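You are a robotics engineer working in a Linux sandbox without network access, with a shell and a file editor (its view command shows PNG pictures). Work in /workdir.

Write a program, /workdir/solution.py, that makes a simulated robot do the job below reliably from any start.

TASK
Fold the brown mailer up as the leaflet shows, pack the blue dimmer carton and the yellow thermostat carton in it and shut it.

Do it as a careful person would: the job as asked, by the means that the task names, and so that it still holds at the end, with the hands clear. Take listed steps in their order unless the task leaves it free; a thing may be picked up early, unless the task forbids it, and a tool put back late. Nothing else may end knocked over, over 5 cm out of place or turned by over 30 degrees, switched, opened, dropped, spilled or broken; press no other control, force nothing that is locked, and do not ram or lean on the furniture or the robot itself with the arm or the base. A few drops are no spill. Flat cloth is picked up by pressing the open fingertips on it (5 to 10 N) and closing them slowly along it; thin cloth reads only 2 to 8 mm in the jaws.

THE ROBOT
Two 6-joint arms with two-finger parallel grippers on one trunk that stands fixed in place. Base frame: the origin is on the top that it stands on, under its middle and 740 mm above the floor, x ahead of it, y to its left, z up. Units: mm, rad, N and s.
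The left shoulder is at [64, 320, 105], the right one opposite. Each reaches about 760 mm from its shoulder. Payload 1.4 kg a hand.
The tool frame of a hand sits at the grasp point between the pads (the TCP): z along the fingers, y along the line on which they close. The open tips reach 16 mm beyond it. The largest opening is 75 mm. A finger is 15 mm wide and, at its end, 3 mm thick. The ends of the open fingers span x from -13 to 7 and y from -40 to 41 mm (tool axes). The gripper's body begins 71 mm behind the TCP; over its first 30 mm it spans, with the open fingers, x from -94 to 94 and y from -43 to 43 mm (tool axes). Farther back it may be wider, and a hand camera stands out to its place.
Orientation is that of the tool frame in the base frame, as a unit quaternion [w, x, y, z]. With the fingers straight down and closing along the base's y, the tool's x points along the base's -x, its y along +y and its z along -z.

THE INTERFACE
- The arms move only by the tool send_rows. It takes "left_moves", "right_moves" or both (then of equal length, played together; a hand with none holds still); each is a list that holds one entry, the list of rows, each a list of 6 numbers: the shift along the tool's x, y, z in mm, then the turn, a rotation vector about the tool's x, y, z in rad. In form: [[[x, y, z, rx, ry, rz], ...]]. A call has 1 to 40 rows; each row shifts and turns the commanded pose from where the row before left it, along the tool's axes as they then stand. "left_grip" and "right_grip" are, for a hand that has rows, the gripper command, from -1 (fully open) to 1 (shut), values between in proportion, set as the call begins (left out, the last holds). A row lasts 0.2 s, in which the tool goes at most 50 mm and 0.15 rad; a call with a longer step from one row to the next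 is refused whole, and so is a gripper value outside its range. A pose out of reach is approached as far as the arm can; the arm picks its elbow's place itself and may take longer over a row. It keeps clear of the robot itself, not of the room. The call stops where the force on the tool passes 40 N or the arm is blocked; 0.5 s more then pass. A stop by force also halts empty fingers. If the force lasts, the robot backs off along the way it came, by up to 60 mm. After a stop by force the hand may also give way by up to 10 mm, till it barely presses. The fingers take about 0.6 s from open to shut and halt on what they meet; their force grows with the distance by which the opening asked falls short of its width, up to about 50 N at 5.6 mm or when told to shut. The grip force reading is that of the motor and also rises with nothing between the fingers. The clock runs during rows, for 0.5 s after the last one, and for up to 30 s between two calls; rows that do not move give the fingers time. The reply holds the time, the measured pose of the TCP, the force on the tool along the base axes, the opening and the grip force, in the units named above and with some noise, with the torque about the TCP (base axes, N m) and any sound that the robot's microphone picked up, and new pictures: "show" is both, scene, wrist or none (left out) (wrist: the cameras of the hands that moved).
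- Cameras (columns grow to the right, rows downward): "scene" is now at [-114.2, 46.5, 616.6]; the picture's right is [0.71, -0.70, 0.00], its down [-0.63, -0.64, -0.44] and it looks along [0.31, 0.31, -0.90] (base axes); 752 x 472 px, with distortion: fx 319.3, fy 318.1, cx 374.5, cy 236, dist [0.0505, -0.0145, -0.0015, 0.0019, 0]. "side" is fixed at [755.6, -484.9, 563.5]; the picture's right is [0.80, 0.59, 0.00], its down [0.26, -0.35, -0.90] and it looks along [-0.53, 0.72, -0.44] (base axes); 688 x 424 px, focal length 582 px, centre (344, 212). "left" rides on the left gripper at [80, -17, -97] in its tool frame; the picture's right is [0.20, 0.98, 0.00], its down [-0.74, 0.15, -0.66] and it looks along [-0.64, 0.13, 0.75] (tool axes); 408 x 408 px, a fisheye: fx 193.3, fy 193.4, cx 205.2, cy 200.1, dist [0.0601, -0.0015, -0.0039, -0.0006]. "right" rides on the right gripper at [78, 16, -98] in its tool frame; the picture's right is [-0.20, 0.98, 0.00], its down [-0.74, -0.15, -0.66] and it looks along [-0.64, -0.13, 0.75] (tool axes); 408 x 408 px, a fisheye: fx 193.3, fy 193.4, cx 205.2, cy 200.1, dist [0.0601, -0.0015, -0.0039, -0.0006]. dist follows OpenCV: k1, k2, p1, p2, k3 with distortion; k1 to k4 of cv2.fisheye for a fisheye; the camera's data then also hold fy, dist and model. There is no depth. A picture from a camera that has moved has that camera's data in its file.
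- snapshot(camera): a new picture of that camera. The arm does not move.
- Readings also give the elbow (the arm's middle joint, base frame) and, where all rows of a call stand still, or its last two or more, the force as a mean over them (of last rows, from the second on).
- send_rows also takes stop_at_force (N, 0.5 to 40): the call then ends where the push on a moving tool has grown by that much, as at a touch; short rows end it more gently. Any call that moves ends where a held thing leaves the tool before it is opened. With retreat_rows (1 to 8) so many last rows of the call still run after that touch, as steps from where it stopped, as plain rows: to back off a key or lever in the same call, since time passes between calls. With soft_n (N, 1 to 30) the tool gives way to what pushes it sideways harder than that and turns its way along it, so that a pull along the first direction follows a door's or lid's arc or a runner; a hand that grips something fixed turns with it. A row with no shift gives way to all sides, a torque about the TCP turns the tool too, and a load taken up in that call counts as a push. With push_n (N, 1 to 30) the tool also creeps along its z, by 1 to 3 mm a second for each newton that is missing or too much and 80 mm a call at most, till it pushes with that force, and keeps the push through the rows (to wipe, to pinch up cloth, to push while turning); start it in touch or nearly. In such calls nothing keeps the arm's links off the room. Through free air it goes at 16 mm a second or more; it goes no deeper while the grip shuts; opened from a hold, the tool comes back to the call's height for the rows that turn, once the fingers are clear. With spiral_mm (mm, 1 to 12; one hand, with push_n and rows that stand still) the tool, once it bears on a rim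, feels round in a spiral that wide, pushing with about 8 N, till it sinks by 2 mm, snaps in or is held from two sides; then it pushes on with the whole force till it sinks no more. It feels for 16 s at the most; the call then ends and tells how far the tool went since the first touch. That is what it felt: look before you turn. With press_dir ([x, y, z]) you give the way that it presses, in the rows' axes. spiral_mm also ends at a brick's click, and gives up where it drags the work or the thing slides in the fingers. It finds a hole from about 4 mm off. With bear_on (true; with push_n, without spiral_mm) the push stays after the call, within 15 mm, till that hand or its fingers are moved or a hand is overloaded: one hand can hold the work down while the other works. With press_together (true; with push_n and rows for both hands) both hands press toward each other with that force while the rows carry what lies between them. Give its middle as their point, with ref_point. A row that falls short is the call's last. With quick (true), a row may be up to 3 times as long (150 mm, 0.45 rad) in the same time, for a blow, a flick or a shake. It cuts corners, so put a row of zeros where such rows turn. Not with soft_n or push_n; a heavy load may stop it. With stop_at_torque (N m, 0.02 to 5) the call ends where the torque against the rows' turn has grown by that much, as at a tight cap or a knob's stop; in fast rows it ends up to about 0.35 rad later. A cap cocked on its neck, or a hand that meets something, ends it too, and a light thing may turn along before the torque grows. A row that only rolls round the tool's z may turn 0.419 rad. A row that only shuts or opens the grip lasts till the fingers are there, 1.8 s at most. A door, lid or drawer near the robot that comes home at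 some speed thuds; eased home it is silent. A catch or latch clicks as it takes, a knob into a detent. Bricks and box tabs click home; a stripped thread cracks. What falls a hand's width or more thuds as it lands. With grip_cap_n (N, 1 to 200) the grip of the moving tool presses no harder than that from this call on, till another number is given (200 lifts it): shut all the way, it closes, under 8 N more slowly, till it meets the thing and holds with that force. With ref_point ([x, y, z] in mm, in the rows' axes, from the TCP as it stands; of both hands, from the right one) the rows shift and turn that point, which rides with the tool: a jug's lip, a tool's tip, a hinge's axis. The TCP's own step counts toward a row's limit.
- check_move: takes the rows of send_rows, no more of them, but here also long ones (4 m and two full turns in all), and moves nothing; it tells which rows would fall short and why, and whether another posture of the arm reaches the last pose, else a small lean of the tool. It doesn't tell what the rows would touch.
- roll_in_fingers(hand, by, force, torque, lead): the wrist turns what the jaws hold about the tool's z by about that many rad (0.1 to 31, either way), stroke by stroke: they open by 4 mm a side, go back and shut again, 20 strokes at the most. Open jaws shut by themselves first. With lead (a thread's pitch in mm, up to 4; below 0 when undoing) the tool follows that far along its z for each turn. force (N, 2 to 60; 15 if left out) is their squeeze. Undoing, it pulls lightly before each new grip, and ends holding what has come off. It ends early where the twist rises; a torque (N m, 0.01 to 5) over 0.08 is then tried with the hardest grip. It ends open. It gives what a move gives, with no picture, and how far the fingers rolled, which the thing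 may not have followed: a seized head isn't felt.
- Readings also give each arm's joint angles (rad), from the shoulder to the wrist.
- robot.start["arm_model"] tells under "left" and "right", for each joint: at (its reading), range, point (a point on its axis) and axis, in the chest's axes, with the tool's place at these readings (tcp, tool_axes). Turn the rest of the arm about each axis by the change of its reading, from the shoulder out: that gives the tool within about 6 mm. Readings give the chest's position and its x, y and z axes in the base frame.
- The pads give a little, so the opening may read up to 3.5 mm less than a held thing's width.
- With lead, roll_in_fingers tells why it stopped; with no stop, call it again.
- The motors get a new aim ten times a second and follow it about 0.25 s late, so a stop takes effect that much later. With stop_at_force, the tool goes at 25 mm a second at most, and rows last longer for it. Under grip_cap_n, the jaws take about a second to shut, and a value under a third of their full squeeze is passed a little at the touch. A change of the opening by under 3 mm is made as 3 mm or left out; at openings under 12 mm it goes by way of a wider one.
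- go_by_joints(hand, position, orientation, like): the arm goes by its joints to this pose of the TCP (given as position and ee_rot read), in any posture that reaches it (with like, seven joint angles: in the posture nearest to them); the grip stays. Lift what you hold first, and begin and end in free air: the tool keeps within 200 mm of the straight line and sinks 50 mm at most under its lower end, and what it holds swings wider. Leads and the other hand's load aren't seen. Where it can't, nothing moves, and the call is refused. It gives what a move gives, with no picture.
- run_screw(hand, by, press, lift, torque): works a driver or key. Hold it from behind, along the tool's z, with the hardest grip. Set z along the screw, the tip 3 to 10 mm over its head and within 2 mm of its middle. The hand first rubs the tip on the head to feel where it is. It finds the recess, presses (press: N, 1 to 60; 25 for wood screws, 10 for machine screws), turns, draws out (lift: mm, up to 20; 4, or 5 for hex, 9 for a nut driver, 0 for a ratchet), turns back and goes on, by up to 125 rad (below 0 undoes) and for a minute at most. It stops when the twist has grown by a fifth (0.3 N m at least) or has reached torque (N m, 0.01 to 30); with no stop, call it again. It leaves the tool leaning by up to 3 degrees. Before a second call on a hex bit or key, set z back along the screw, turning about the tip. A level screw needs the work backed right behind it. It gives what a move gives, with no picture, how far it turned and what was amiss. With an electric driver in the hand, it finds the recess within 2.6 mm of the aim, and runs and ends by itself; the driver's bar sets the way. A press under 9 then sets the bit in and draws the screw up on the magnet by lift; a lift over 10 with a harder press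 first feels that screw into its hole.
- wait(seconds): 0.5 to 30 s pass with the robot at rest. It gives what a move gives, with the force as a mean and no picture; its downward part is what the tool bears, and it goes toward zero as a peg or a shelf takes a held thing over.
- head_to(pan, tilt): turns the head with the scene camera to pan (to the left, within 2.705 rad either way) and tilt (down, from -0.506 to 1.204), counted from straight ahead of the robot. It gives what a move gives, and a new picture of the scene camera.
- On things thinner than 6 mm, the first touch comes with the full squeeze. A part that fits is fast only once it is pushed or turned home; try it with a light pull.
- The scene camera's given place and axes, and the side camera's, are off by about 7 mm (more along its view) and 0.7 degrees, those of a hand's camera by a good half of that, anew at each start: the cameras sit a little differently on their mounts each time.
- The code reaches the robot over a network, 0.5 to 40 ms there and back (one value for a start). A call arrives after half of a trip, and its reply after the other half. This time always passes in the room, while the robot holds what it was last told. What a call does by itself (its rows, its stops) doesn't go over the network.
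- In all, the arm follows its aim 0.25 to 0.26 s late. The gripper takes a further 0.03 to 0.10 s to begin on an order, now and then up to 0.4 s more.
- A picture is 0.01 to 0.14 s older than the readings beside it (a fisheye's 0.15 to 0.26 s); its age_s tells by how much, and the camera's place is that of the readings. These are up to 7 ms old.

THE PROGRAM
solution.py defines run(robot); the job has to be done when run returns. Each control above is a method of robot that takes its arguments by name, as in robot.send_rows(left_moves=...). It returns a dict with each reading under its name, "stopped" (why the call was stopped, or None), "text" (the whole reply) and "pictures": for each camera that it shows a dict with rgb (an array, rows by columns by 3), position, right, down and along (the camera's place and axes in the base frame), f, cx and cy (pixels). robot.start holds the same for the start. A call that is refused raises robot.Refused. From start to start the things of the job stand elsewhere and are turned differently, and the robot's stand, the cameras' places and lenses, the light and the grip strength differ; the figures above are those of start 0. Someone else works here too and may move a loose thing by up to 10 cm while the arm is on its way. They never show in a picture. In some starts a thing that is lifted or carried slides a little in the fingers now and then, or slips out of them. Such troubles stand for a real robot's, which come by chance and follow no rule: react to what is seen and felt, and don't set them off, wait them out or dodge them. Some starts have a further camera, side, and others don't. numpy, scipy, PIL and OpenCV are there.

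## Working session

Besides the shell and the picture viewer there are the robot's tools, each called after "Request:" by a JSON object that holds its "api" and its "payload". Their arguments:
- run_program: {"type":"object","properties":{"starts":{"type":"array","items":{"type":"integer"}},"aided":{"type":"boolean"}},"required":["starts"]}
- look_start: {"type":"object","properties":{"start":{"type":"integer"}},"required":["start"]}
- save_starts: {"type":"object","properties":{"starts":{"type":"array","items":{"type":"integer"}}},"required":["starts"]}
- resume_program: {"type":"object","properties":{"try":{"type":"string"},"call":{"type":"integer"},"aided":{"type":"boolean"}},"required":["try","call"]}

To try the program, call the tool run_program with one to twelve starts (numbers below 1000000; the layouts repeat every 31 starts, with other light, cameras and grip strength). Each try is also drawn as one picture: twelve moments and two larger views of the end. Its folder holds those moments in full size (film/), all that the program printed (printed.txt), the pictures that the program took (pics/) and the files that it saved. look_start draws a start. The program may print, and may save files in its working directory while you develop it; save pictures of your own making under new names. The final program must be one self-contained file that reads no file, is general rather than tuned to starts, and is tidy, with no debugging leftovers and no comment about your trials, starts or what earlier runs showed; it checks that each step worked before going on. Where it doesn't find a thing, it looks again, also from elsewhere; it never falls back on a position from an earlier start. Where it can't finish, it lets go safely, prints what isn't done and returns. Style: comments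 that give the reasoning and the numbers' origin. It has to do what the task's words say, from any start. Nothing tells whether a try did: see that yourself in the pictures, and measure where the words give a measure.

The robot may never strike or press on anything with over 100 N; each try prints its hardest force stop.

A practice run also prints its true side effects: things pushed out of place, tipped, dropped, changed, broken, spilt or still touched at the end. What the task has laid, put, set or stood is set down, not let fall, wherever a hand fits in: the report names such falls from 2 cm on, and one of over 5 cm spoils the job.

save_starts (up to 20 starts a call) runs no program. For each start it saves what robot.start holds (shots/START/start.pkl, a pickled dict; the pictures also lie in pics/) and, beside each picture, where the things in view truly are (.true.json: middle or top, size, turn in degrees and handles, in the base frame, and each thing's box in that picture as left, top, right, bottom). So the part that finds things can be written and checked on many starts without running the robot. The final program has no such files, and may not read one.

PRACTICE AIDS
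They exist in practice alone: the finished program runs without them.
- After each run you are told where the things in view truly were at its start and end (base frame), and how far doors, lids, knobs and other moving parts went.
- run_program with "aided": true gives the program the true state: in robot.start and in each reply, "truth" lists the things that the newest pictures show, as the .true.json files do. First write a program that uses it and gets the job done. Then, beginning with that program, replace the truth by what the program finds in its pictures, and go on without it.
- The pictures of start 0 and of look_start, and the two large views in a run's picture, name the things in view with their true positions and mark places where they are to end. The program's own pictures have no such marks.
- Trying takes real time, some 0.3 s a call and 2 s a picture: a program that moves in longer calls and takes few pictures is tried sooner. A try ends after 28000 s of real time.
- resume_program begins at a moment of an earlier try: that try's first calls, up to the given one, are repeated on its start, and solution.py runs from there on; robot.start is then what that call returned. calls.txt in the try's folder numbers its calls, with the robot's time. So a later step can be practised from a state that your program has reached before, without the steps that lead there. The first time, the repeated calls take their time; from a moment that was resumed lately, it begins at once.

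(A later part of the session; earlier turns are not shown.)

```bash
cd /workdir; cat src/c_arm.py src/e_drag.py
```

```text
# ------------------------------------------------------------------ moving

MOST_LEAN = 20 * RAD


class Arm:
    """One arm. A `pose` is (fingertip middle, tool axes) as they truly lie in the base frame."""

    def __init__(self, name, start):
        self.name, self.side = name, 1 if name == 'right' else -1
        self.shoulder = vec(60, -300 * self.side, 105)
        self.offset = np.zeros(9)              # true less read: six joint angles, the shoulder's place
        self.load = None                       # the carton that it holds
        self.astray = False                    # whether its command is only roughly known
        self.read(start)
        self.command = self.reading
        view = View(start['pictures'][name])
        p, R = self.reading
        self.given_mount = self.mount = (R.T @ view.R, R.T @ (view.t - p))

    def read(self, reply):
        if self.name + '_position' in reply:
            self.reading = (vec(*reply[self.name + '_position']), from_quat(reply[self.name + '_ee_rot']))
            self.force = vec(*reply.get(self.name + '_mean force', reply[self.name + '_wrist_force']))
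            self.opening, self.posture = reply[self.name + '_gripper_width'], reply[self.name + '_joint angles']

    def joints(self, read=None):
        return inverse(*(read or self.reading), self.shoulder)[0]

    def true_tcp(self, q, offset):
        return forward(q + offset[:6], self.shoulder + offset[6:])

    def pose_at(self, q):
        p, R = self.true_tcp(q, self.offset)
        return p + R @ TIP, R

    def pose(self):
        return self.pose_at(self.joints())

    def aim(self):
        return self.pose_at(self.joints(self.command))

    def solve(self, pose):
        """The joint readings that put the hand at a pose, and their room (rad) to the limits;
        200 mm between the hand and the robot's body count as one radian."""
        p, R = pose[0] - pose[1] @ TIP, pose[1]
        q, stretch = inverse(p, R, self.shoulder + self.offset[6:])
        q = q - self.offset[:6]
        return q, min(stretch, self.joint_room(q))

    def nearest(self, pose):
        """The joint readings for a pose. Where the joints lack room for it, the fingertips keep their place and
        the hand leans as little as will do; that lean (rad) is given too."""
        point, R = pose
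        lean = np.zeros(3)
        for _ in range(6):
            q, room = self.solve((point, rot(lean) @ R))
            if room > .02 or np.linalg.norm(lean) > MOST_LEAN:
                break
            slope = vec(*(self.solve((point, rot(lean + e) @ R))[1] - room for e in np.eye(3) * .01)) / .01
            lean += slope * (.03 - room) / (slope @ slope + 1e-3)
        return q, np.linalg.norm(lean) if room > .02 else np.inf

    def joint_room(self, q):
        out = 20 + np.sin(np.cumsum(q[1:4])) @ (264, 252, 74)           # right over the shoulder, the wrist would swing the arm round
        return min((q - JOINT_LOW).min(), (JOINT_HIGH - q).min(), body_gap(q, self.shoulder) / 200, (out - 36) / 200)

    def balls(self, q=None, opening=None):
        q = self.joints() if q is None else q
        balls = arm_balls(q + self.offset[:6], self.shoulder + self.offset[6:], self.opening if opening is None else opening)
        return np.vstack([balls, [*balls[:4, :3].mean(0), 40]]) if self.load else balls

    def room(self, poses):
        return min(self.solve(pose)[1] for pose in poses)

    def loaded(self, pose, force):
        """The pose to command so that the fingertips, at `pose`, press with `force` (N). The joints are
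        springs; across the fingers the hand gives 5 mm for each newton, far too much to leave out."""
        q = self.solve(pose)[0]
        tip = self.pose_at(q)[0]
        torque = np.array([(self.pose_at(q + e)[0] - tip) @ force for e in np.eye(6) * 1e-4]) / 1e-4
        bend = torque / JOINT_STIFFNESS
        # An arm that stays much over 100 mm behind its command counts as blocked.
        return self.pose_at(q + bend * min(1, 85 / (np.linalg.norm(self.pose_at(q + bend)[0] - tip) + 1e-9)))

    def camera_at(self, q, offset):
        p, R = self.true_tcp(q, offset)
        return R @ self.mount[0], p + R @ self.mount[1]


def parked(arm, ahead, aside):
    return vec(ahead, -arm.side * aside, 110), tool(10, -arm.side * 30, 180)


def as_balls(things):
    return np.pad(np.vstack([thing.cloud() for thing in things]), ((0, 0), (0, 1)))


def too_long(a, b):
    return np.linalg.norm(b[0] - a[0]) > 48 or np.linalg.norm(rotvec(a[1].T @ b[1])) > .145


def part_way(a, b, u):
    return a[0] + (b[0] - a[0]) * u, a[1] @ rot(rotvec(a[1].T @ b[1]) * u)


def find_route(arm, first, last, opening, obstacles):
    """Joint angles that lead from first to last clear of the table and of the obstacles (balls), or None.
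    The way keeps 20 mm from everything, but for its ends, which may lie nearer."""
    def clearance(q):
        balls = arm.balls(q, opening)
        return min(gap_between(balls, obstacles), (balls[:, 2] - balls[:, 3]).min() - 3), balls[0, :3]

    ends = [clearance(first), clearance(last)]

    def free(a, b):
        steps = np.linspace(0, 1, int(abs(b - a).max() / .05) + 3)[1:]
        for u in steps[np.argsort(abs(steps - .5))]:
            q = a + (b - a) * u
            gap, tip = clearance(q)
            need = min(20, *(least - 3 + .25 * np.linalg.norm(tip - end) for least, end in ends))
            if gap < need or arm.joint_room(q) < 0 or q[2] < .4:          # under 0.4 the elbow is about to straighten
                return False
        return True

    # Two trees grow from the ends, at random and ever wider, till they meet.
    random, trees = np.random.default_rng(0), ([[first]], [[last]])
    if free(first, last):
        return [last]
    for k in range(400):
        own, other = trees[k % 2], trees[1 - k % 2]
        q = first + (last - first) * random.random() + random.normal(size=6) * min(.15 + k / 200, .7) * vec(1, 1, 1, 1, .6, .6)
        way = min(own, key=lambda way: abs(way[-1] - q).max())
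        q = np.clip(way[-1] + (q - way[-1]) * min(1, .5 / abs(q - way[-1]).max()), JOINT_LOW + .05, JOINT_HIGH - .05)
        if free(way[-1], q):
            own.append(way + [q])
            for rest in sorted(other, key=lambda way: abs(way[-1] - q).max())[:2]:
                if free(q, rest[-1]):
                    way = (own[-1] + rest[::-1])[::1 - k % 2 * 2]
                    short = [first]
                    while len(way) > 1:
                        way = way[next((i for i in range(len(way) - 1, 1, -1) if free(way[0], way[i])), 1):]
                        short.append(way[0])
                    return short[1:]
    return None


class Body:
    """Both arms and the cameras. `things` are what they have to keep clear of; each gives a cloud() of points."""

    rehearses = False

    def __init__(self, robot):
        self.robot, self.things, self.clicks = robot, [], 0
        self.head_shift = np.zeros(6)          # how the head's camera sits off on its mount
        self.last_look = None                  # is called once, when the hands have travelled and are about to touch
        self.left, self.right = self.arms = [Arm(name, robot.start) for name in ('left', 'right')]

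    def take(self, reply):
        for arm in self.arms:
            arm.read(reply)
        self.clicks += (reply.get('heard') or '').count('click')
        return reply

    def other(self, arm):
        return self.left if arm is self.right else self.right

    def balls(self):
        return np.vstack([arm.balls() for arm in self.arms])

    def wait(self, seconds):
        self.take(self.robot.wait(seconds=seconds))

    def move(self, paths, step=25, rest=1, grip=None, **options):
        """Take each arm of `paths` straight through its poses, at `step` mm a row, then stand for `rest` rows."""
        check, self.last_look = self.last_look, None
        if check:
            check()
        paths = {arm: list(p) if isinstance(p, list) else [p] for arm, p in paths.items()}
        legs = max(1, *map(len, paths.values()))
        paths = {arm: ([arm.aim()] + p + (p[-1:] or [arm.aim()]) * legs) for arm, p in paths.items()}
        track = {arm: [] for arm in paths}
        for k in range(legs):
            n = max(max(np.linalg.norm(p[k + 1][0] - p[k][0]) / step,
                        np.linalg.norm(rotvec(p[k][1].T @ p[k + 1][1])) / .11) for p in paths.values())
            for arm, p in paths.items():
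                for u in np.linspace(0, 1, max(1, int(np.ceil(n))) + 1)[1:]:
                    q, lean = arm.nearest(part_way(p[k], p[k + 1], u))
                    if lean > MOST_LEAN and (u == 1 or not track[arm]):
                        raise Trouble(f'the {arm.name} hand cannot reach {p[k + 1][0].round()}')
                    track[arm].append(q if lean <= MOST_LEAN else track[arm][-1])
        self.send(track, rest, grip or {}, options)

    def travel(self, arm, pose, opening):
        """Take an arm through free air to a pose, round whatever is in the way. An opening of None keeps the grip."""
        q, (goal, lean) = arm.joints(arm.command), arm.nearest(pose)
        obstacles = np.vstack([self.other(arm).balls() + (0, 0, 0, 12), as_balls(self.things)])
        route = lean < MOST_LEAN and find_route(arm, q, goal, max(opening or 0, arm.opening), obstacles)
        if not route:
            raise Trouble(f'the {arm.name} hand has no way to {pose[0].round()}')
        track = []
        for corner in route:
            fine = q + (corner - q) * np.linspace(0, 1, 9)[:, None]
            ends = [forward(angles, arm.shoulder) for angles in fine]
            rows = 8 * max(max(np.linalg.norm(b - a) / 30, np.linalg.norm(rotvec(A.T @ B)) / .12)
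                           for (a, A), (b, B) in zip(ends, ends[1:]))
            track += list(q + (corner - q) * np.linspace(0, 1, int(rows) + 2)[1:, None])
            q = corner
        self.send({arm: track}, 1, {} if opening is None else {arm: opening}, {})

    def send(self, track, rest, grip, options):
        for arm, width in grip.items():
            options[arm.name + '_grip'] = float(np.clip(1 - width / 37.5, -1, 1))
        self.play({arm: [forward(q, arm.shoulder) for q in angles + angles[-1:] * rest] for arm, angles in track.items()}, options)

    def anchor(self, arm):
        """Rows count on from the commanded pose, which a stop leaves up to 20 mm and 6 degrees from the one that is read.
        Only go_by_joints sets it outright."""
        with suppress(self.robot.Refused):
            reply = self.robot.go_by_joints(hand=arm.name, position=arm.command[0].tolist(),
                                            orientation=to_quat(arm.command[1]).tolist(), like=list(arm.posture))
            arm.astray = bool(self.take(reply)['stopped'])

    def play(self, track, options, tries=5):
        """Send poses, as the arms read them, as rows."""
        if not tries:
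            raise Trouble('a hand does not get on')
        for arm in track:
            if arm.astray:
                self.anchor(arm)
        track, k = {arm: [arm.command] + poses for arm, poses in track.items()}, 1
        while k < len(next(iter(track.values()))):
            if any(too_long(*poses[k - 1:k + 1]) for poses in track.values()):
                for poses in track.values():
                    poses.insert(k, part_way(*poses[k - 1:k + 1], .5))
            else:
                k += 1
        for first in range(1, k, 40):
            for arm, poses in track.items():
                rows = []
                for p, R in poses[first:first + 40]:
                    p0, R0 = arm.command
                    rows.append(np.r_[R0.T @ (p - p0), rotvec(R0.T @ R)].round(6).tolist())
                    arm.command = (p, R)
                options[arm.name + '_moves'] = [rows]
            try:
                reply = self.take(self.robot.send_rows(**options))
            except self.robot.Refused as refusal:
                reply = {'stopped': str(refusal)}
            if reply['stopped']:
                meant = {arm: track.get(arm) or [arm.command] * k for arm in self.arms}
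                for arm in self.arms:                                     # a stop unloads both arms
                    arm.command, arm.astray = arm.reading, True
                # Card that slides between the fingers counts as lost, though it is meant to slide: take up the push and go on.
                slid = re.search(r'row (\d+).*left the tool', reply['stopped'])
                if not slid or any(arm.load for arm in self.arms):
                    raise Trouble(reply['stopped'])
                row = min(first + int(slid[1]) - 1, k - 1)
                return self.play({arm: [part_way(arm.reading, poses[row], u) for u in (.3, .6, .85)] + poses[row:]
                                  for arm, poses in meant.items()}, options, tries - 1)
            if 'out of reach' in reply['text']:                           # a row that only grazes a limit is left out
                short = re.search(r'row (\d+): .*short by ([\d.]+) mm', reply['text'])
                row = first + int(short[1]) - 1 if short else k
                for arm, poses in track.items():
                    arm.command, arm.astray = poses[row - 1] if short else arm.reading, True
                if not short or float(short[2]) > 15:
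                    raise Trouble('a hand fell short of its way')
                return self.play({arm: poses[row + 2:] for arm, poses in track.items()}, options, tries - 1)

    def holds(self, arm, least=.8):
        """Shut jaws read 0 when they are empty, and 1.9 on one layer of card."""
        return arm.opening > least

    def where(self, arm, expected):
        return arm.pose()[0]

    def touch(self, poses, known=True):
        """Lower hands till they bear on what should lie right under them at `poses`. Where its height is known, correct
        the arms' heights by it: pictures fix the height only to 4 mm, more than the card is thick."""
        def lowered(by):
            return {arm: (p - by * UP, R) for arm, (p, R) in poses.items()}

        self.move(lowered(-8), step=12, rest=0)
        for depth in (10, 16):
            self.move(lowered(depth), step=5, rest=2)
            # A free hand rests within 2 mm of its aim; 4.5 mm above it, it presses with about 5 N.
            landed = [arm for arm in poses if arm.pose()[0][2] - arm.aim()[0][2] > 4.5]
            if len(landed) == len(poses):
                break
        for arm in landed if known else ():
            arm.offset[8] -= arm.pose()[0][2] - poses[arm][0][2]
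        return landed

    def head_view(self, pan=0):
        """A new picture of the head's camera, nearly as far down as it looks."""
        reply = self.take(self.robot.head_to(pan=float(pan), tilt=1.15))
        view = View(reply['pictures']['scene'], np.vstack([self.balls(), MAST, FEET]))
        view.R, view.t = remounted(view.given, self.head_shift)
        return view

    def hand_view(self, arm):
        """A new picture of a hand's camera, placed by the calibrated arm."""
        view = View(self.robot.snapshot(camera=arm.name)['pictures'][arm.name])
        view.R, view.t = arm.camera_at(arm.joints(), arm.offset)
        return view



# ------------------------------------------------------------------ sliding the blank

# Places on the blank (mailer axes) where a fingertip can bear, 25 mm or more from its edge.
PRESS_POINTS = ([vec(x, y, 4) for x in (-55, 0, 55) for y in range(-95, 266, 45)]
                + [vec(s * x, y, 4) for s in (1, -1) for x in (110, 150, 195) for y in (-28, 28)]
                + [vec(s * 110, y, 4) for s in (1, -1) for y in (-88, 88)])
PIVOT = vec(0, 35, 0)                    # about the middle of the blank's area
TOP_FRICTION = .55                       # of card on the top, from the force that makes it slide


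def between(a, b, u):
    """The blank's pose at the part `u` of a slide from a to b: it turns evenly about its middle."""
    yaw = a[2] + wrap(b[2] - a[2]) * u
    middle = placed(a, PIVOT) * (1 - u) + placed(b, PIVOT) * u
    return np.r_[(middle - rot_z(yaw) @ PIVOT)[:2], yaw]


def bearing_pose(arm, point, turn):
    """Fingertips on a point; the camera is `turn` from facing the shoulder. Fingers that lean the way they are pushed dig in
    like a vaulter's pole, so they lean only as far as reach demands: beyond 400 mm the arm is soft enough to give way."""
    out = point - arm.shoulder
    azimuth = np.arctan2(out[1], out[0]) / RAD
    return point, tool(np.clip((np.hypot(*out[:2]) - 380) / 5, -turn / 9, 45), azimuth, azimuth + 180 + arm.side * turn)


def plan_strokes(body, room, points, a, b):
    """Ways in which the hands can each follow one of the blank's points from a to b, the best first: their poses, by arm."""
    options = {arm: [] for arm in body.arms}
    for point in points:
        way = np.array([placed(between(a, b, u), point) for u in np.linspace(0, 1, 7)])
        for arm in body.arms:
            if room.support(way) > 20 and np.linalg.norm((way - arm.shoulder)[:, :2], axis=1).min() > 185:
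                for turn in (-45, 0, 45, 90):
                    path = [bearing_pose(arm, p, turn) for p in way]
                    ease = arm.room(path[::3] + [(p + 45 * UP, R) for p, R in path[::6]])
                    if ease > .06:
                        options[arm].append((min(ease, .2), way, path, [arm.balls(arm.solve(pose)[0], 0) for pose in path[::2]]))
    # Far apart, the fingertips turn the blank without slipping; side by side, the arms do not cross.
    pairs = [(min(l[0], r[0]) * 500 + min(np.linalg.norm(l[1][0] - r[1][0]), 300), l, r)
             for l in options[body.left] for r in options[body.right] if (l[1] - r[1])[:, 1].min() > 40]
    for _, l, r in sorted(pairs, key=lambda pair: -pair[0]):
        if np.linalg.norm(l[1][0] - r[1][0]) > 130 and all(gap_between(*balls) > 30 for balls in zip(l[3], r[3])):
            yield {body.left: l[2], body.right: r[2]}


def stroke(body, _, paths, press=7):
    """Bear on the blank with both shut hands and slide it along their paths."""
    above = {arm: (path[0][0] + 45 * UP, path[0][1]) for arm, path in paths.items()}
    gaps = {arm: gap_between(arm.balls(arm.nearest(pose)[0], 0), body.other(arm).balls()) for arm, pose in above.items()}
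    first = max(gaps, key=gaps.get)
    if gaps[first] < 25 and not body.rehearses:            # each stands where the other has to go
        body.travel(body.other(first), parked(body.other(first), 300, 330), 0)
    for arm in (first, body.other(first)):
        body.travel(arm, above[arm], 0)
    body.touch({arm: path[0] for arm, path in paths.items()})
    pulled = {}
    for arm, path in paths.items():
        moves = np.gradient([p for p, _ in path], axis=0)
        pulls = moves / np.maximum(np.linalg.norm(moves, axis=1), 2)[:, None] * TOP_FRICTION
        pulled[arm] = [arm.loaded(pose, (pull - UP) * press) for pose, pull in zip(path, pulls)]
    body.move(pulled, step=18)
    # The sideways strain is let out first, or the fingers would flick the blank as they leave it.
    ends = {arm: body.where(arm, path[-1][0]) for arm, path in paths.items()}
    body.move({arm: [(ends[arm] + z * UP, path[-1][1]) for z in (0, 45)] for arm, path in paths.items()})
```

```bash
cd /workdir; cat src/f_fold.py
```

```text
# ------------------------------------------------------------------ folding

SET = 25      # rows: held for 5 s, a crease comes to rest at 0.6 of the angle that it was bent to


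class Rehearsal:
    """Stands in for the Body, moves nothing, and notes the worst strain of a step. That is 0 if it can be done as written,
    and 1 if a hand has to lean by 12 degrees, or if hand or card all but touch something or leave the table."""

    rehearses = True

    def __init__(self, body, room, obstacles, limit):
        self.arms, self.other, self.room, self.obstacles, self.limit = body.arms, body.other, room, obstacles, limit
        self.strain, self.clicks, self.poses, self.places, self.openings = 0, 0, {}, {}, {}

    def suffer(self, strain):
        self.strain = max(self.strain, strain)
        if strain > self.limit:
            raise Trouble('no room')

    def gaps(self, points):
        return self.obstacles.query(points, distance_upper_bound=70)[0]

    def lay(self, mailer):
        """The mailer lies there, and the hands are away. The finished box is pressed on near its back wall,
        and work on its lid pushes it back by up to 25 mm."""
        cloud, self.places = mailer.cloud(), {}
        self.suffer((45 - self.room.support([placed(mailer.pose, (0, 62, 0)) if len(mailer.locked) == 2 else cloud.mean(0)])) / 40)
        self.suffer(2.2 - self.gaps(cloud).min() / 12)
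        self.suffer(.75 - np.linalg.norm(cloud - MAST[0, :3], axis=1).min() / 80)

    def move(self, paths, grip=(), **_):
        self.openings.update(grip)
        paths = {arm: poses if isinstance(poses, list) else [poses] for arm, poses in paths.items()}
        for poses in zip(*paths.values()):
            for arm, pose in zip(paths, poses):
                if -1 < pose[0][2] < 5:
                    self.suffer((30 - self.room.support([pose[0]])) / 25)
                last, self.poses[arm] = self.poses.get(arm, pose), pose
                if np.linalg.norm(pose[0] - last[0]) > 70:
                    self.suffer(arm.nearest(part_way(last, pose, .5))[1] / (12 * RAD))
                q, lean = arm.nearest(pose)
                self.suffer(lean / (12 * RAD))
                balls, self.places[arm] = arm.balls(q, self.openings.get(arm) or 0), arm_balls(q, arm.shoulder, self.openings.get(arm) or 0)
                self.suffer(1 - (self.gaps(balls[:, :3]) - balls[:, 3]).min() / 20)
            if len(self.places) == 2:                                     # the robot refuses by where it reads its arms to be
                self.suffer((8 - gap_between(*self.places.values())) / 16)

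    def travel(self, arm, pose, opening):
        self.poses[arm] = pose
        self.move({arm: pose}, {arm: opening})

    def touch(self, poses, known=True):
        self.move(poses)

    def wait(self, seconds):
        pass

    def holds(self, arm, least=0):
        return True

    def where(self, arm, expected):
        return expected


class Hand:
    """One hand at the mailer. Steps are written in mailer axes; side = -1 mirrors them in X.
    A waypoint is (point, attitude) or (point, attitude, force). The point is that of the trailing fingertip.
    An attitude is (tilt, toward, camera, pitch): the first three as for tool(), and by the pitch the
    fingertips swing away from the camera's side. Where toward is None, or the attitude is given as the tool's axes,
    the point lies midway between the fingertips."""

    def __init__(self, body, arm, mailer, side):
        self.body, self.arm, self.mailer, self.side, self.opening = body, arm, mailer, side, 0

    def partner(self):
        return Hand(self.body, self.body.other(self.arm), self.mailer, self.side)

    def axes(self):
        return rot_z(self.mailer.pose[2]) @ np.diag([self.side, 1, 1])

    def pose(self, point, attitude, force=None):
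        R = attitude
        if isinstance(attitude, tuple):
            tilt, toward, camera, pitch = attitude
            R = tool(tilt, toward or 0, camera) @ rot([0, -pitch * RAD, 0])
            if toward is not None:
                point = point + R[:, 1] * np.sign(R[:2, 1] @ (cosd(toward), sind(toward))) * self.opening / 2
        pose = placed(self.mailer.pose, [0, 0, 0]) + self.axes() @ point, self.axes() @ R * (1, self.side, 1)
        return pose if force is None else self.arm.loaded(pose, self.axes() @ force)

    def miss(self, point, attitude):
        """From a waypoint to where the fingertips are, in mailer axes."""
        expected = self.pose(point, attitude)[0]
        return self.axes().T @ (self.body.where(self.arm, expected) - expected)

    def go(self, *waypoints, opening=None, **options):
        if opening is not None:
            self.opening, options['grip'] = opening, {self.arm: opening}
        self.body.move({self.arm: [self.pose(*w) for w in waypoints]}, **options)

    def follow(self, *waypoints, **options):
        """Go through waypoints one at a time, and make up at each for what the fingertips fell short by at the last:
        the creases' forces are known only roughly, and the arm is soft. One that is missed by far is tried once more."""
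        lag = np.zeros(3)
        for point, attitude, *force in waypoints:
            for _ in range(2):
                self.go((point + lag, attitude, *force), **options)
                miss = self.miss(point, attitude)
                lag -= .8 * miss
                lag *= min(1, 30 / (np.linalg.norm(lag) + 1e-9))
                if np.linalg.norm(miss) < 9:
                    break
        return lag

    def reach(self, point, attitude, opening=0):
        self.opening = opening or 0
        self.body.travel(self.arm, self.pose(point, attitude), opening)

    def touch(self, point, attitude, known=True):
        self.body.touch({self.arm: self.pose(point, attitude)}, known)

    def bear(self, point, attitude, force):
        """Set the fingertips on the card from right above and press on it."""
        self.go((point + 8 * UP, attitude), step=15, rest=0)
        self.go((point, attitude), (point, attitude, force), step=7)

    def grip(self, point, attitude, what):
        self.go((point, attitude), opening=0, rest=3)
        if not self.body.holds(self.arm):
            raise Trouble(f'the fingers missed the {what}')


def hand_at(body, mailer, side):
    """The hand that works on one side of the mailer, when its lid is away from the robot."""
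    return Hand(body, body.arms[side > 0], mailer, side)


class Crease:
    """A level crease, by one of its points and the way in which its panel lies when flat."""

    def __init__(self, point, away, height=MID):
        self.point, self.away = vec(*point, height), vec(*away, 0)

    def ray(self, angle):
        return self.away * cosd(angle) + UP * sind(angle)

    def at(self, angle, radius, outside=0):
        """A point of the panel when it is folded to `angle`, or a point so far off its outer side."""
        return self.point + self.ray(angle) * radius - self.ray(angle + 90) * outside

    def push(self, angle, radius, attitude, force=0, down=0):
        """The waypoint of a fingertip that pushes the panel to `angle`."""
        return self.at(angle, radius, 3), attitude, self.ray(angle + 90) * force - down * UP


def prise(hand, crease, length, angle, ways):
    """Lift a flap that lies flat by its bare edge, far enough to leave it standing a little open. No fingertip fits under
    the card, so it is pushed against the edge, over thrice as hard as it has to lift, and holds by friction.
    The ways (attitude, opening, push) are tried in turn."""
    def edge(a, push, lift, inward=0):
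        return crease.at(a, length + 2 - inward, .5), attitude, crease.ray(a + 90) * lift - crease.ray(a) * push

    before = crease.at(0, length + 14, .5)
    for attitude, opening, push in ways:
        if opening != hand.opening:
            hand.go((before + 25 * UP, attitude), opening=opening, rest=2)
        hand.touch(before, attitude)
        # It slides up to the edge while it bears on the table, so that it meets the edge at its very foot.
        hand.go((before, attitude, -4 * UP), edge(0, 4, -4, 8), edge(0, push, -4), step=8)
        hand.go(*(edge(a, push, 3) for a in np.linspace(0, angle, 4)[1:]), step=14)
        # Had it slipped off, the push would have carried the hand some 4 mm a newton past the edge.
        point, _, force = edge(angle, push, 3)
        ray = point + hand.miss(point, attitude) - crease.point
        held, short = np.linalg.norm(ray) > length - 2 * push, angle * RAD - np.arctan2(ray[2], ray @ crease.away)
        hand.body.note(f'prised {opening} {held}')
        if held and short > 4 * RAD:
            hand.go((point + crease.ray(angle + 90) * min(1.2 * short * length, 22), attitude, force), step=10)
        back = [edge(angle - 8, 0, 0)] if held else [(edge(min(angle + 15, 42), 0, 0)[0], attitude)]
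        hand.go(*back, (edge(angle - 8, 0, 0, -20 - opening / 2)[0], attitude), (before + (8 + opening / 2) * crease.away + 25 * UP, attitude),
                step=20)
        if held:
            return
    raise Trouble('a flap could not be lifted by its edge')


def take_edge(hand, crease, length, attitude, depth, what):
    """Grip a panel whose edge stands off the table. The wide jaws come down round the edge, which may stand up to 30 degrees
    high. The hand cannot lie flatter than 36 degrees, so one finger then goes under the edge and lifts the panel that far."""
    hand.opening = 72
    hand.go((crease.at(0, length + 17) + 60 * UP, attitude), rest=0)
    hand.go((crease.at(0, length + 14) + 50 * UP, attitude), (crease.at(0, length + 16) + 9 * UP, attitude), step=12, rest=0, opening=72)
    hand.go((crease.at(0, length - 16) + 9 * UP, attitude), step=10, rest=0, opening=50)
    hand.go(*((crease.at(a, length - 25), attitude) for a in (12, 24, 36)), (crease.at(36, length - depth), attitude), step=16)
    hand.body.note('under')
    hand.grip(crease.at(38, length - depth), attitude, what)


def press_over(wall, toward, pitch, tilts):
    """Waypoints that press a wall on to 155 degrees, from where it springs back to upright. From 140 degrees on its
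    ears bear on the side flaps, so that takes 30 N; the push is kept so steep that the mailer does not slide."""
    return [wall.push(a, 50, (tilt, toward, 0, pitch), force, down)
            for tilt, (a, force, down) in zip(tilts, ((135, 5, 4), (146, 12, 5), (155, 24, 4)))]


def lid_side(mailer):
    """The walls are raised with the lid to the robot's right (1) or to its left (-1)."""
    return 1 if np.cos(mailer.pose[2]) < 0 else -1


def raise_back_wall(body, mailer):
    """Stand the back wall up, and leave the front wall a little open."""
    side = lid_side(mailer)
    front, back = (Hand(body, arm, mailer, side) for arm in body.arms[::side])
    floor, front_wall, back_wall = Crease((-52, 59), (0, -1)), Crease((-52, -59), (0, -1)), Crease((-15, 59), (0, 1))

    # The back wall's crease is broken first, by lifting the floor. A crease is weaker once it has been bent;
    # lifted from the lid's end, the lid's own crease would give and the wall would never rise.
    on_wall, steep, upright = vec(-20, 92, 4), (15, -90, 0, 8), (4, 90, 0, 3)
    unbroken = mailer.angles['back'] < 28                             # else an earlier try has got farther
    tilt = mailer.angles['back' if unbroken else 'floor']
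    slope = tilt + mailer.angles['front']

    def gripped(angle, tilt=0, radius=30):
        return floor.at(tilt, 118) + front_wall.ray(angle) * radius, (90 - angle, 90, 0, 8)

    waiting = [(vec(0, 220, 150), (25, -90, 0, 15)), (vec(0, 310, 110), (40, -90, 0, 20))]
    back.reach(*((on_wall + 45 * UP, steep) if unbroken else waiting[1]))
    front.reach(*((floor.at(0, 210) + 45 * UP, upright) if slope < 12 else (gripped(slope, tilt, 95)[0], gripped(max(slope, 38))[1], 50)))
    if unbroken:
        back.bear(on_wall, steep, vec(0, -5, -26))
    if unbroken and slope < 12:                                       # the pad of an open finger holds best
        prise(front, floor, 180.3, 39, [((9, 90, 0, 3), opening, push) for opening, push in ((56, 11), (56, 14), (0, 13))])
    # That leaves the front wall's edge in the air. Gripped and brought down again, it holds the mailer.
    # If its own crease has been bent, the floor will not rise with its edge, and is lifted by that grip.
    stiff = unbroken and mailer.angles['front'] < 12
    if slope >= 38:
        front.go((gripped(slope, tilt)[0] - 25 * front_wall.ray(slope + 90), gripped(slope)[1]), step=15)
        front.grip(*gripped(slope, tilt), 'front wall')
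    elif stiff:
        take_edge(front, floor, 180.3, gripped(38)[1], 32, 'front wall')
    else:
        take_edge(front, Crease(floor.at(tilt, 118)[:2], (0, -1), floor.at(tilt, 118)[2]), 62.3, gripped(38)[1], 32, 'front wall')
    tilts = (38, 25, 12) if stiff else (14, 28, 42, 28, 14) if unbroken else (tilt * .66, tilt * .33)
    front.go(*(gripped(40, tilt) for tilt in (*tilts, 0)), (*gripped(40), -5 * UP), step=12)
    if unbroken:
        back.go((on_wall, steep), (on_wall + 60 * UP, steep), *waiting)
    front.go((*gripped(55), vec(0, 8, -20)), step=10)
    body.note('held')

    # The back wall has no free edge: swung up by the tuck, it leaves room under the lid to push the wall itself.
    chain, low = Crease((10, 59), (0, 1)), (52, -90, 0, 14)

    def swung(angle, radius):
        return chain.at(angle, radius), (min(90 - angle, 54), -90, 0, min(14 + angle / 2, 30))

    if mailer.angles['back'] < 30:
        take_edge(back, chain, 232.5, low, 45, 'tuck')
        back.go(*(swung(a, 187) for a in (50, 65, 80, 95, 80, 65, 50)), step=22, rest=0)
        back.go(swung(48, 186), opening=40, rest=2)
        back.go(swung(46, 265), (vec(10, 305, 110), (48, -90, 0, 25)))
    back.go((vec(5, 295, 50), low), (vec(0, 250, 35), low), (vec(-15, 130, 22), low), (vec(-15, 90, 42), low), back_wall.push(88, 52, low),
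            back_wall.push(105, 52, low, 4), opening=0, step=15)
    body.note('pushed')
    front.go((*gripped(35), vec(0, 10, -16)), step=10)                 # ducks under the lid
    back.go(back_wall.push(120, 51, (44, -90, 0, 14), 4, 2), *press_over(back_wall, -90, 14, (36, 30, 26)), step=7, rest=SET)
    body.note('pressed')
    back.go(*(back_wall.push(a, 50, (tilt, -90, 0, 14)) for a, tilt in ((140, 34), (120, 44), (100, 52))),
            (vec(-15, 110, 45), low), (vec(0, 215, 50), low), step=15)
    front.go(gripped(35), step=12, rest=0)
    front.go((front_wall.at(24, 34, 2), gripped(38)[1]), opening=40, rest=1)
    front.go((front_wall.at(28, 85), gripped(38)[1]), (vec(-30, -190, 55), (40, 90, 0, 8)))
    mailer.angles.update(floor=0, back=88, front=24)


def raise_front_wall(body, mailer):
    """Push the front wall over, from under its raised edge. The holder stands on the floor, before the lid."""
    side = lid_side(mailer)
    hand, holder = (Hand(body, arm, mailer, side) for arm in body.arms[::side])
    wall, low = Crease((-54, -59), (0, -1)), (46, 90, 0, 4)
    on_floor, steep = vec(61, 6, 4), (18, 180, 0, 18)
    hand.reach(wall.at(0, 95) + 35 * UP, low)
    holder.reach(on_floor + vec(10, 0, 70), steep)
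    holder.bear(on_floor, steep, vec(0, -3, -25))
    body.note('held')
    hand.go((wall.at(0, 76) + 11 * UP, low), (wall.at(0, 51) + 11 * UP, low), step=10, rest=0)
    # The push is led downward, which keeps the mailer from turning away, and near the edge, which leaves it room to.
    hand.follow(*(wall.push(a, radius, low, force, down) for a, radius, force, down in (
        (40, 52, 3, 0), (60, 53, 5, 1), (80, 54, 5, 2), (100, 54, 5, 2), (120, 55, 5, 2), (137, 55, 6, 1))), step=8)
    hand.go(wall.push(146, 55, (41, 90, 0, 4), 15, 2), wall.push(150, 55, (41, 90, 0, 4), 24, 2), step=8, rest=SET)
    body.note('pressed')
    hand.go(*(wall.push(a, 50, low) for a in (140, 120, 95)), (wall.at(50, 70), low), (wall.at(40, 120), (35, 90, 0, 8)), step=15)
    holder.go((on_floor, steep), (on_floor + vec(10, 0, 70), steep))
    mailer.angles['front'] = 88


def carry(body, mailer, way, arm, side, x):
    """Take the mailer by its standing front wall and slide it through the poses of a way."""
    hand, wall, angle = Hand(body, arm, mailer, side), Crease((x, -59), (0, -1)), min(mailer.angles['front'], 90)
    attitude = (90 - angle, 90, 0, 15)
    hand.reach(wall.at(angle, 90, 25), attitude, 50)
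    hand.go((wall.at(angle, 35, 25), attitude), step=15, rest=0)
    hand.grip(wall.at(angle, 35), attitude, 'front wall')
    path = []
    for mailer.pose in way:
        path.append(hand.pose(wall.at(angle, 35) + 2 * UP, attitude))
    body.move({hand.arm: path}, step=15)
    hand.go((wall.at(angle, 34, 20), attitude), opening=40, rest=2)
    hand.go((wall.at(angle, 90, 20), attitude))
```

```bash
cd /workdir; cat src/g_side.py; cat dev/harness.py dev/full.py
```

```text
# ------------------------------------------------------------------ the double side walls

ASTRIDE = (0, None, -90, 15)                                    # a finger on either side of a side wall


@contextmanager
def floor_held(holder):
    """A hand bears on the floor meanwhile. It leans away, since two upright hands need 175 mm between them."""
    point, leaning = vec(-25, -10, 4), (20, 0, -90, 15)
    holder.reach(point + vec(-10, 0, 85), leaning)
    holder.bear(point, leaning, -25 * UP)
    yield
    holder.go((point, leaning), (point + vec(-10, 0, 85), leaning))


@contextmanager
def walls_drawn(holder):
    """A hand holds both long walls upright meanwhile. At rest they may stand 10 degrees open, and then the ears' corners
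    are too high for the side wall to close over. Both far ears fit in one grip, and stroked down they pull the walls in."""
    across = (0, None, -90, 27)
    holder.reach(vec(-90, 4, 115), across, 20)
    holder.go((vec(-90, 4, 74), across), step=15, rest=0)             # the jaws open only inside the far side's inner wall
    holder.go((vec(-99, 4, 72), across), opening=48, rest=1)
    lag = holder.follow((vec(-99, 4, 50), across), (vec(-96, 4, 22), across), step=15)
    holder.go((vec(-91, 4, 22) + lag, across), opening=0, rest=6, grip_cap_n=6)
    holder.body.note('gripped ears')
    holder.go((vec(-91, 4, 2) + lag, across), step=3, rest=2)
    holder.go((vec(-91, 4, -2) + lag, across), opening=0, rest=4, grip_cap_n=200)
    holder.body.note('drawn')
    yield
    holder.go((vec(-95, 4, 14), across), opening=40, rest=2)
    holder.go((vec(-98, 4, 90), across))


@contextmanager
def wall_held(holder):
    """A hand grips the finished side wall meanwhile, and bears down on it."""
    point, across = vec(-90, -12, 35), (0, None, -90, 32)
    holder.reach(point + 55 * UP, across, 40)
    holder.go((point, across), step=15, rest=0)
    holder.grip(point, across, 'side wall')
    holder.go((point, across, -10 * UP))
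    yield
    holder.go((point, across), opening=30, rest=2)
    holder.go((point + 55 * UP, across))


def fold_ears(body, mailer, side):
    """Sweep both ears of one side round past square, so far that they stay within reach of the outer wall."""
    def swept(end, angle, attitude, radius=46, behind=5, force=0):
        # Near the free end, low at first and then rising: else the push tips the wall, and the ear's corner jams on the side flap.
        ray, ahead = vec(cosd(angle), -end * sind(angle), 0), vec(-sind(angle), -end * cosd(angle), 0)
        return vec(90, end * 65, np.interp(angle, (25, 60), (26, 35))) + radius * ray - behind * ahead, attitude, force * ahead

    # The finger always leans 35 degrees or more away from the ear. Pressing the walls has left the ears bent back.
    angles, forces = (0, 25, 50, 75, 100, 125, 148), (1, 2, 4.5, 3.5, 3, 3, 3)
    front = [(tilt, toward, -90, 0) for tilt, toward in ((48, 125), (49, 135), (50, 150), (50, 167), (48, 178), (47, 178), (47, 178))]
    back = [(50, 180, -90, 0), (50, 179, -91, 0), (49, 170, -98, 0), (48, 157, -106, 0), (46, 143, -114, 0), (44, 128, -115, 0), (44, 118, -115, 0)]
    hand = hand_at(body, mailer, side)
    hand.reach(vec(175, -40, 65), front[1])
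    with floor_held(hand.partner()):
        for end, name, attitudes in zip((-1, 1), side_creases(side), (front, back)):
            if mailer.angles[name] < 70:
                first = min(mailer.angles[name], 0)
                hand.go((vec(178, 50 * end, 50), attitudes[0]), swept(end, first, attitudes[0], 80, 22),
                        swept(end, first, attitudes[0], 46, 22), step=20, rest=0)
                # A finger that lags is drawn toward the crease, where it has less leverage and lags still more.
                hand.follow(*(swept(end, a, attitude, force=force) for a, attitude, force in zip(angles, attitudes, forces)), step=10)
                body.wait(2)
                hand.go(swept(end, 105, attitudes[4]), (vec(125, 8 * end, 52), attitudes[3]), (vec(175, 10, 60), back[0]), step=18, rest=0)
                mailer.angles[name] = 82


def right_walls(body, mailer, side):
    """Push the front and back walls upright again: a crease sticks anywhere within 18 degrees short of its rest."""
    hand, low, ahead = hand_at(body, mailer, side), (50, 180, -90, 0), (40, 130, -90, 0)
    hand.reach(vec(165, 135, 105), low)
    with floor_held(hand.partner()):
        hand.go((vec(112, 135, 105), low), rest=0)
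        hand.go((vec(112, 62, 108), low), step=12)
        body.note('back')
        hand.go((vec(112, 110, 105), low), (vec(170, 110, 115), low), (vec(160, -80, 115), ahead), (vec(85, -110, 60), ahead),
                (vec(75, -100, 48), ahead), rest=0)
        hand.go((vec(75, -60, 50), ahead, vec(0, 2, 0)), step=10)
        body.note('front')
        hand.go((vec(80, -95, 52), ahead), (vec(130, -110, 85), ahead), rest=0)
    mailer.angles.update(back=86, front=86)


def crease_side(body, mailer, side):
    """Break the first of the two creases at the top of a side wall. Its spring, and that of the second crease if that is
    left unbroken, is what later drives the tabs into their slots. So the inner wall is gripped right up to it, and bent up."""
    outer, inner, upright = Crease((93.3, -12), (1, 0)), Crease((161, -12), (1, 0)), (4, 180, -90, 3)

    def gripped(lift, angle, beyond=0):
        return outer.at(lift, 63) + outer.ray(angle) * beyond, (90 - angle, 180, -90, 8)

    hand, slant, names = hand_at(body, mailer, side), (45, 180, -90, 8), side_creases(side)[2:]
    lifted = mailer.angles[names[0]] > 14                             # by an earlier try
    hand.reach(*((*gripped(30, 42, 100), 66) if lifted else (inner.at(0, 85) + 45 * UP, upright)))
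    with floor_held(hand.partner()):
        if not lifted:
            if sum(mailer.angles[name] for name in names) < 12:
                prise(hand, inner, 62, 52, [(upright, 0, 11)] * 3)
            # Lifted this far, the outer wall stays 15 to 32 degrees open, so that a finger can get under it, now and later.
            take_edge(hand, inner, 62, gripped(0, 38)[1], 31, 'inner wall')
            hand.go(gripped(20, 38, 35), gripped(40, 44, 35), gripped(67, 67, 35), step=14, rest=10)
            hand.go(gripped(45, 50, 35), gripped(30, 42, 35), step=14, rest=0)
        # The flap now stands by itself, and the jaws open so wide that they slide in without touching it: it would buckle.
        hand.go(gripped(30, 42, 33), opening=60, rest=2)
        for _ in range(3):
            deep, twisted = gripped(30, 42, -3), gripped(26, 76)
            hand.go(deep, step=10)
            hand.grip(*deep, 'inner wall')
            if hand.miss(*deep) @ outer.ray(42) > 6:                  # the second crease would take the twist
                raise Trouble('the fingers do not get in along the side wall')
            # The crease gives when the hand is some 15 mm off its aim. A grip that reaches over it by 5 mm lifts the outer wall instead.
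            hand.go(twisted, step=10, rest=2)
            body.note('half twisted')
            if hand.miss(*twisted) @ outer.ray(130) < 27:
                break
            hand.go(deep, step=12, rest=0)
            hand.go(deep, opening=60, rest=2)
            outer.point[0] += 6
        else:
            raise Trouble('the side wall does not bend at its top')
        hand.go(gripped(22, 95), (*gripped(5, 116), -5 * UP), step=10, rest=12)
        body.note('twisted')
        hand.go(gripped(25, 85), step=12, rest=0)
        hand.go(gripped(25, 80, 20), opening=35, rest=2)
        hand.go(gripped(25, 75, 85))
        # The ears keep the hand from twisting farther; a push does the rest.
        hand.go((vec(215, -12, 85), slant), (vec(195, -12, 54), slant), opening=0, rest=0)
        hand.go(*((vec(x, -12, z), slant, vec(-push, 0, -down)) for x, z, push, down in ((160, 48, 2, 0), (140, 40, 2, 2), (128, 31, 1, 3))),
                step=8, rest=20)
        body.note('pushed over')
        hand.go((vec(145, -12, 48), slant), (vec(200, -12, 68), slant), step=15)
    mailer.angles.update(zip(names, (22, 42, 42)))


def raise_outer_wall(hand):
    """Push the outer wall up from below; it falls back half way. Pushed higher up while it lies low, its top crease would give.
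    The fingertips keep off the table on their way in, where they would dig in."""
    outer, low = Crease((93.3, -15), (1, 0)), (50, 180, -90, 8)
    hand.go(*((outer.at(0, radius) + z * UP, low) for radius, z in ((92, 14), (78, 6), (55, 6))), step=10, rest=0, opening=0)
    hand.go(*(outer.push(a, 52, low, 4) for a in (30, 50, 70, 85)), step=10, rest=8)
    hand.body.note('outer up')
    hand.go(outer.push(60, 52, low), (outer.at(25, 85), low), step=15, rest=0)


def roll_over(hand):
    """One finger keeps the outer wall upright, and the other rolls the inner wall down over the ears. That finger
    stays within 20 mm of the wall's top at first: there the first of the two creases bears much the greater moment."""
    slant = (45, 180, -90, 12)
    hand.go((vec(172, -15, 26), slant), opening=40, rest=2)
    hand.go(*((vec(x, -15, z), slant, vec(-push, 0, 0)) for x, z, push in ((146, 36, 2), (125, 41, 3), (104, 44, 3), (96, 44, 4))), step=10)
    hand.body.note('up')
    if hand.miss(vec(96, -15, 44), slant)[2] > 15:
        raise Trouble('the fingers have slipped on to the side wall')
    for opening, x, z, tilt, push, down in ((34, 96, 47, 45, 4, 7), (30, 96, 45, 33, 3, 9), (30, 96, 42, 22, 3, 8), (48, 95, 38, 14, 3, 2),
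                                            (38, 95, 26, 8, 3, 3), (31, 96, 18, 3, 0, 5), (26, 96, 13, 0, 0, 6)):
        waypoint = vec(x, -15, z), (tilt, 180, -90, 15)
        hand.go((*waypoint, vec(-push, 0, -down)), opening=opening, step=8, rest=2)
        if hand.miss(*waypoint)[2] > 28:
            raise Trouble('the inner wall does not go down')


def latch(hand):
    """Get the inner wall's two tabs into their slots. They drag on the floor and have to lift the wall by 3 mm, against the
    fingers' friction; only a hard pinch at the very foot does that. A light one, stroked down, then draws them in."""
    def at(z):
        return vec(90, -15, z), ASTRIDE

    for _ in range(3):
        hand.go(at(14), step=15, rest=0)
        hand.go(at(14), opening=0, rest=5)
        if hand.arm.opening < 12:                     # three layers of card read 9
            break
        hand.go(at(4), opening=hand.arm.opening + 8, rest=2)
    hand.go(at(14), opening=0, rest=3, grip_cap_n=7)
    hand.go(at(-8), step=3, rest=2)
    hand.go(at(12), opening=30, rest=2, grip_cap_n=200)
    hand.go(at(85), rest=0)
    hand.go(at(78), opening=0, rest=2)
    hand.go(at(66), (*at(66), -18 * UP), step=5, rest=2)
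    hand.go(at(66), at(90), step=15)


def roll_side(body, mailer, side):
    """Roll a side wall over and latch it. It is fast when its tabs click, or when it has stood by itself and is pressed again."""
    outer, top, inner = side_creases(side)[2:]
    hand, clicks = hand_at(body, mailer, side), body.clicks
    standing = mailer.angles[outer] > 78 and mailer.angles[top] + mailer.angles[inner] > 140
    hand.reach(*((vec(86, -15, 90), ASTRIDE, 50) if standing else (vec(210, -15, 35), (48, 180, -90, 10))))
    with (wall_held if mailer.locked else walls_drawn)(hand.partner()):
        if not standing:
            raise_outer_wall(hand)
            roll_over(hand)
        latch(hand)
    mailer.angles.update({outer: 90, top: 90, inner: 90})
    if standing or body.clicks > clicks or body.rehearses:
        mailer.lock(side)

# ================================================================== DEV HARNESS
import pickle, time, traceback
np.set_printoptions(precision=1, suppress=True, linewidth=220)
_OUT = open('out.txt', 'w')
import builtins
def P(*a): builtins.print(*a, file=_OUT, flush=True)
class Spy:
    def __init__(s, robot):
        s._r = robot; s.start = robot.start; s.Refused = robot.Refused; s.T = {}; s.log = []; s.n = 0; s.t = 0; s.body = None; s.tag = ''
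        s.note('start', {}, robot.start)
    def note(s, name, k, r):
        s.t = r.get('t', s.t)
        if r.get('truth'):
            s.T = {t['name'].replace('brown mailer ', ''): t for t in r['truth']}
            if 'brown mailer' in s.T: s.M = s.T['brown mailer']
        cm = {a.name: (a.command, a.offset.copy(), a.mount) for a in s.body.arms} if s.body else None
        s.log.append(dict(n=s.n, name=name, tag=s.tag, args={a: b for a, b in k.items() if 'moves' not in a}, reply=dict(r), cmd=cm))
        if r.get('stopped') or 'out of reach' in r.get('text', ''):
            P(f'  !! call {s.n} {s.tag}:', (r.get('stopped') or [l for l in r['text'].split('\n') if 'reach' in l][0])[:260])
        for l in r.get('text', '').split('\n'):
            if any(w in l for w in ('sound', 'click', 'heard', 'thud')): P(f'  ~~ call {s.n} {s.tag}:', l[:160])
    def __getattr__(s, name):
        def f(**k):
            r = getattr(s._r, name)(**k); s.n += 1; s.note(name, k, r); return r
        return f
    def pose(s): return vec(*s.M['centre'][:2], s.M['yaw'] * RAD)
    def ang(s, n): return s.T[n]['now'] if n in s.T else float('nan')
    def hinges(s):
        sh = lambda n: ''.join(w[0] for w in n.split())
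        return ' '.join(f"{sh(n)}={v['now']:.0f}" for n, v in sorted(s.T.items()) if abs(v.get('now', 0)) > 1.5)
    def rep(s, tag, *arms):
        t = f'{s.n} {tag}:'
        if hasattr(s, 'M'):
            m = s.pose(); Rm = rot_z(m[2]); c = vec(m[0], m[1], 0)
            for a in arms:
                p = a.pose()[0]
                t += f" {a.name[0]} {Rm.T @ (p - c)} e{Rm.T @ (p - a.aim()[0])} F{Rm.T @ a.force} w{a.opening:.0f}"
            t += f" | M{s.M['centre'][:2]} {s.M['yaw']} t{s.M['tilt']} " + s.hinges()
        P(t)
def main(f):
    def run(robot):
        spy = Spy(robot); t0 = time.process_time()
        try: f(spy)
        except Exception as e: P('EXC', ' < '.join(f'{f.name}:{f.lineno}' for f in traceback.extract_tb(e.__traceback__)[:0:-1]), repr(e)[:200])
        P(f'calls {spy.n} t {spy.t} cpu {time.process_time() - t0:.0f}', time.strftime('%H:%M:%S'))
        pickle.dump(spy.log, open('log.pkl', 'wb'))
    return run
# dev hooks for the whole job
import builtins
def print(*a): P('##',*a); builtins.print(*a) if str(a[0]).startswith(('Not done','The mailer is')) else None
SH={'front':'f','back':'b','lid':'l','tuck':'t'}
def short(n): return SH.get(n) or ''.join(w[0] for w in n[:-1].split())+n[-1]
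def truth_angles(r):
    out={}
    for n,v in r.T.items():
        if 'now' not in v: continue
        w=n.split(); sd={'right':'+','left':'-'}.get(w[0],''); k=' '.join(w[1:] if sd else w)
        k={'front wall':'front','back wall':'back','tuck flap':'tuck','outer wall':'outer','wall top':'top','inner wall':'inner','lid wing':'wing'}.get(k,k)
        out[k+sd]=v['now']
    return out
def _seen(b,m,doubt,shown):
    r=b.robot; T=truth_angles(r); s=f'{r.n} t{r.t:.0f} seen {m.pose[:2].round()} {wrap(m.pose[2])/RAD:.0f} d{doubt:.3f} s{shown:.2f}'
    if hasattr(r,'M'): e=m.pose-r.pose(); s+=f" e{e[:2]} {wrap(e[2])/RAD:.1f}"+(f" TILT{r.M['tilt']}" if r.M['tilt']>2 else '')
    import sys
    if sys._getframe(1).f_code.co_name=='look':
        fixed=[n for sd in m.locked for n in side_creases(sd)]
        s+=' '+' '.join(f"{short(n)}{a:.0f}"+(f"({T[n]:.0f})" if n in T and abs(T[n]-a)>4 else '') for n,a in m.angles.items() if n!='floor' and n not in fixed and max(abs(a),abs(T.get(n,0)))>6)
        if m.locked: s+=f' L{sorted(m.locked)}'
    else: s='   '+s
    P(s)
Body.seen=_seen
Body.surveyed=lambda b,S:P('survey',[S.count(a) for a in (None,*b.arms)],*[a.offset/([RAD]*6+[1]*3) for a in b.arms],b.head_shift,((S.poses[-1]-b.robot.pose()+[0,0,np.pi])%[1e9,1e9,2*np.pi]*[0,0,1/RAD]-[0,0,180])[2:] if hasattr(b.robot,'M') else '',(S.poses[-1]-b.robot.pose())[:2] if hasattr(b.robot,'M') else '')
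Body.planned=lambda b,step,cost,goal,least:P(f'   plan {step.name}: here {cost:.2f}'+('' if goal is None else f' -> {(goal*[1,1,1/RAD]).round()} {least:.2f}')+f' cpu{time.process_time():.0f}')
def _begin(b,step):
    r=b.robot; r.tag=step.name; P(f'== {r.n} t{r.t:.0f} {step.name} #{len(step.tried_at)}')
    j=r.job; pickle.dump(dict(n=r.n,arms=[(a.offset,a.mount,a.command) for a in b.arms],head=b.head_shift,m=vars(j.mailer),room=vars(j.room),cartons=[vars(c) for c in j.cartons],step=step.name),open(f'state{r.n}.pkl','wb'))
Body.begin=_begin
def _cs(b,c,exp):
    t=b.robot.T.get(c.name); P(f'   carton {c.colour} {c.pose[:2]} {c.pose[2]/RAD:.0f} foot{c.foot} w{c.size[0]} vs head {(c.pose-exp)*[1,1,1/RAD]}',c.pose[:2]-t['centre'][:2] if t else '')
Body.carton_seen=_cs
NOTES=(); LATEST=1e11
def _note(b,tag,*a):
    r=b.robot
    if r.tag.startswith(NOTES):
        r.rep('      '+tag,*[a for a in b.arms if a.pose()[0][2]<108 or abs(a.pose()[0][1])<300])
Body.note=_note; Rehearsal.note=lambda *a:None
_Job=Job
class Job(_Job):
    def __init__(s,r): P('wall',time.strftime('%H:%M:%S')); assert time.time()<LATEST; super().__init__(r); r.job=s; r.body=s.body
run=main(run)
```

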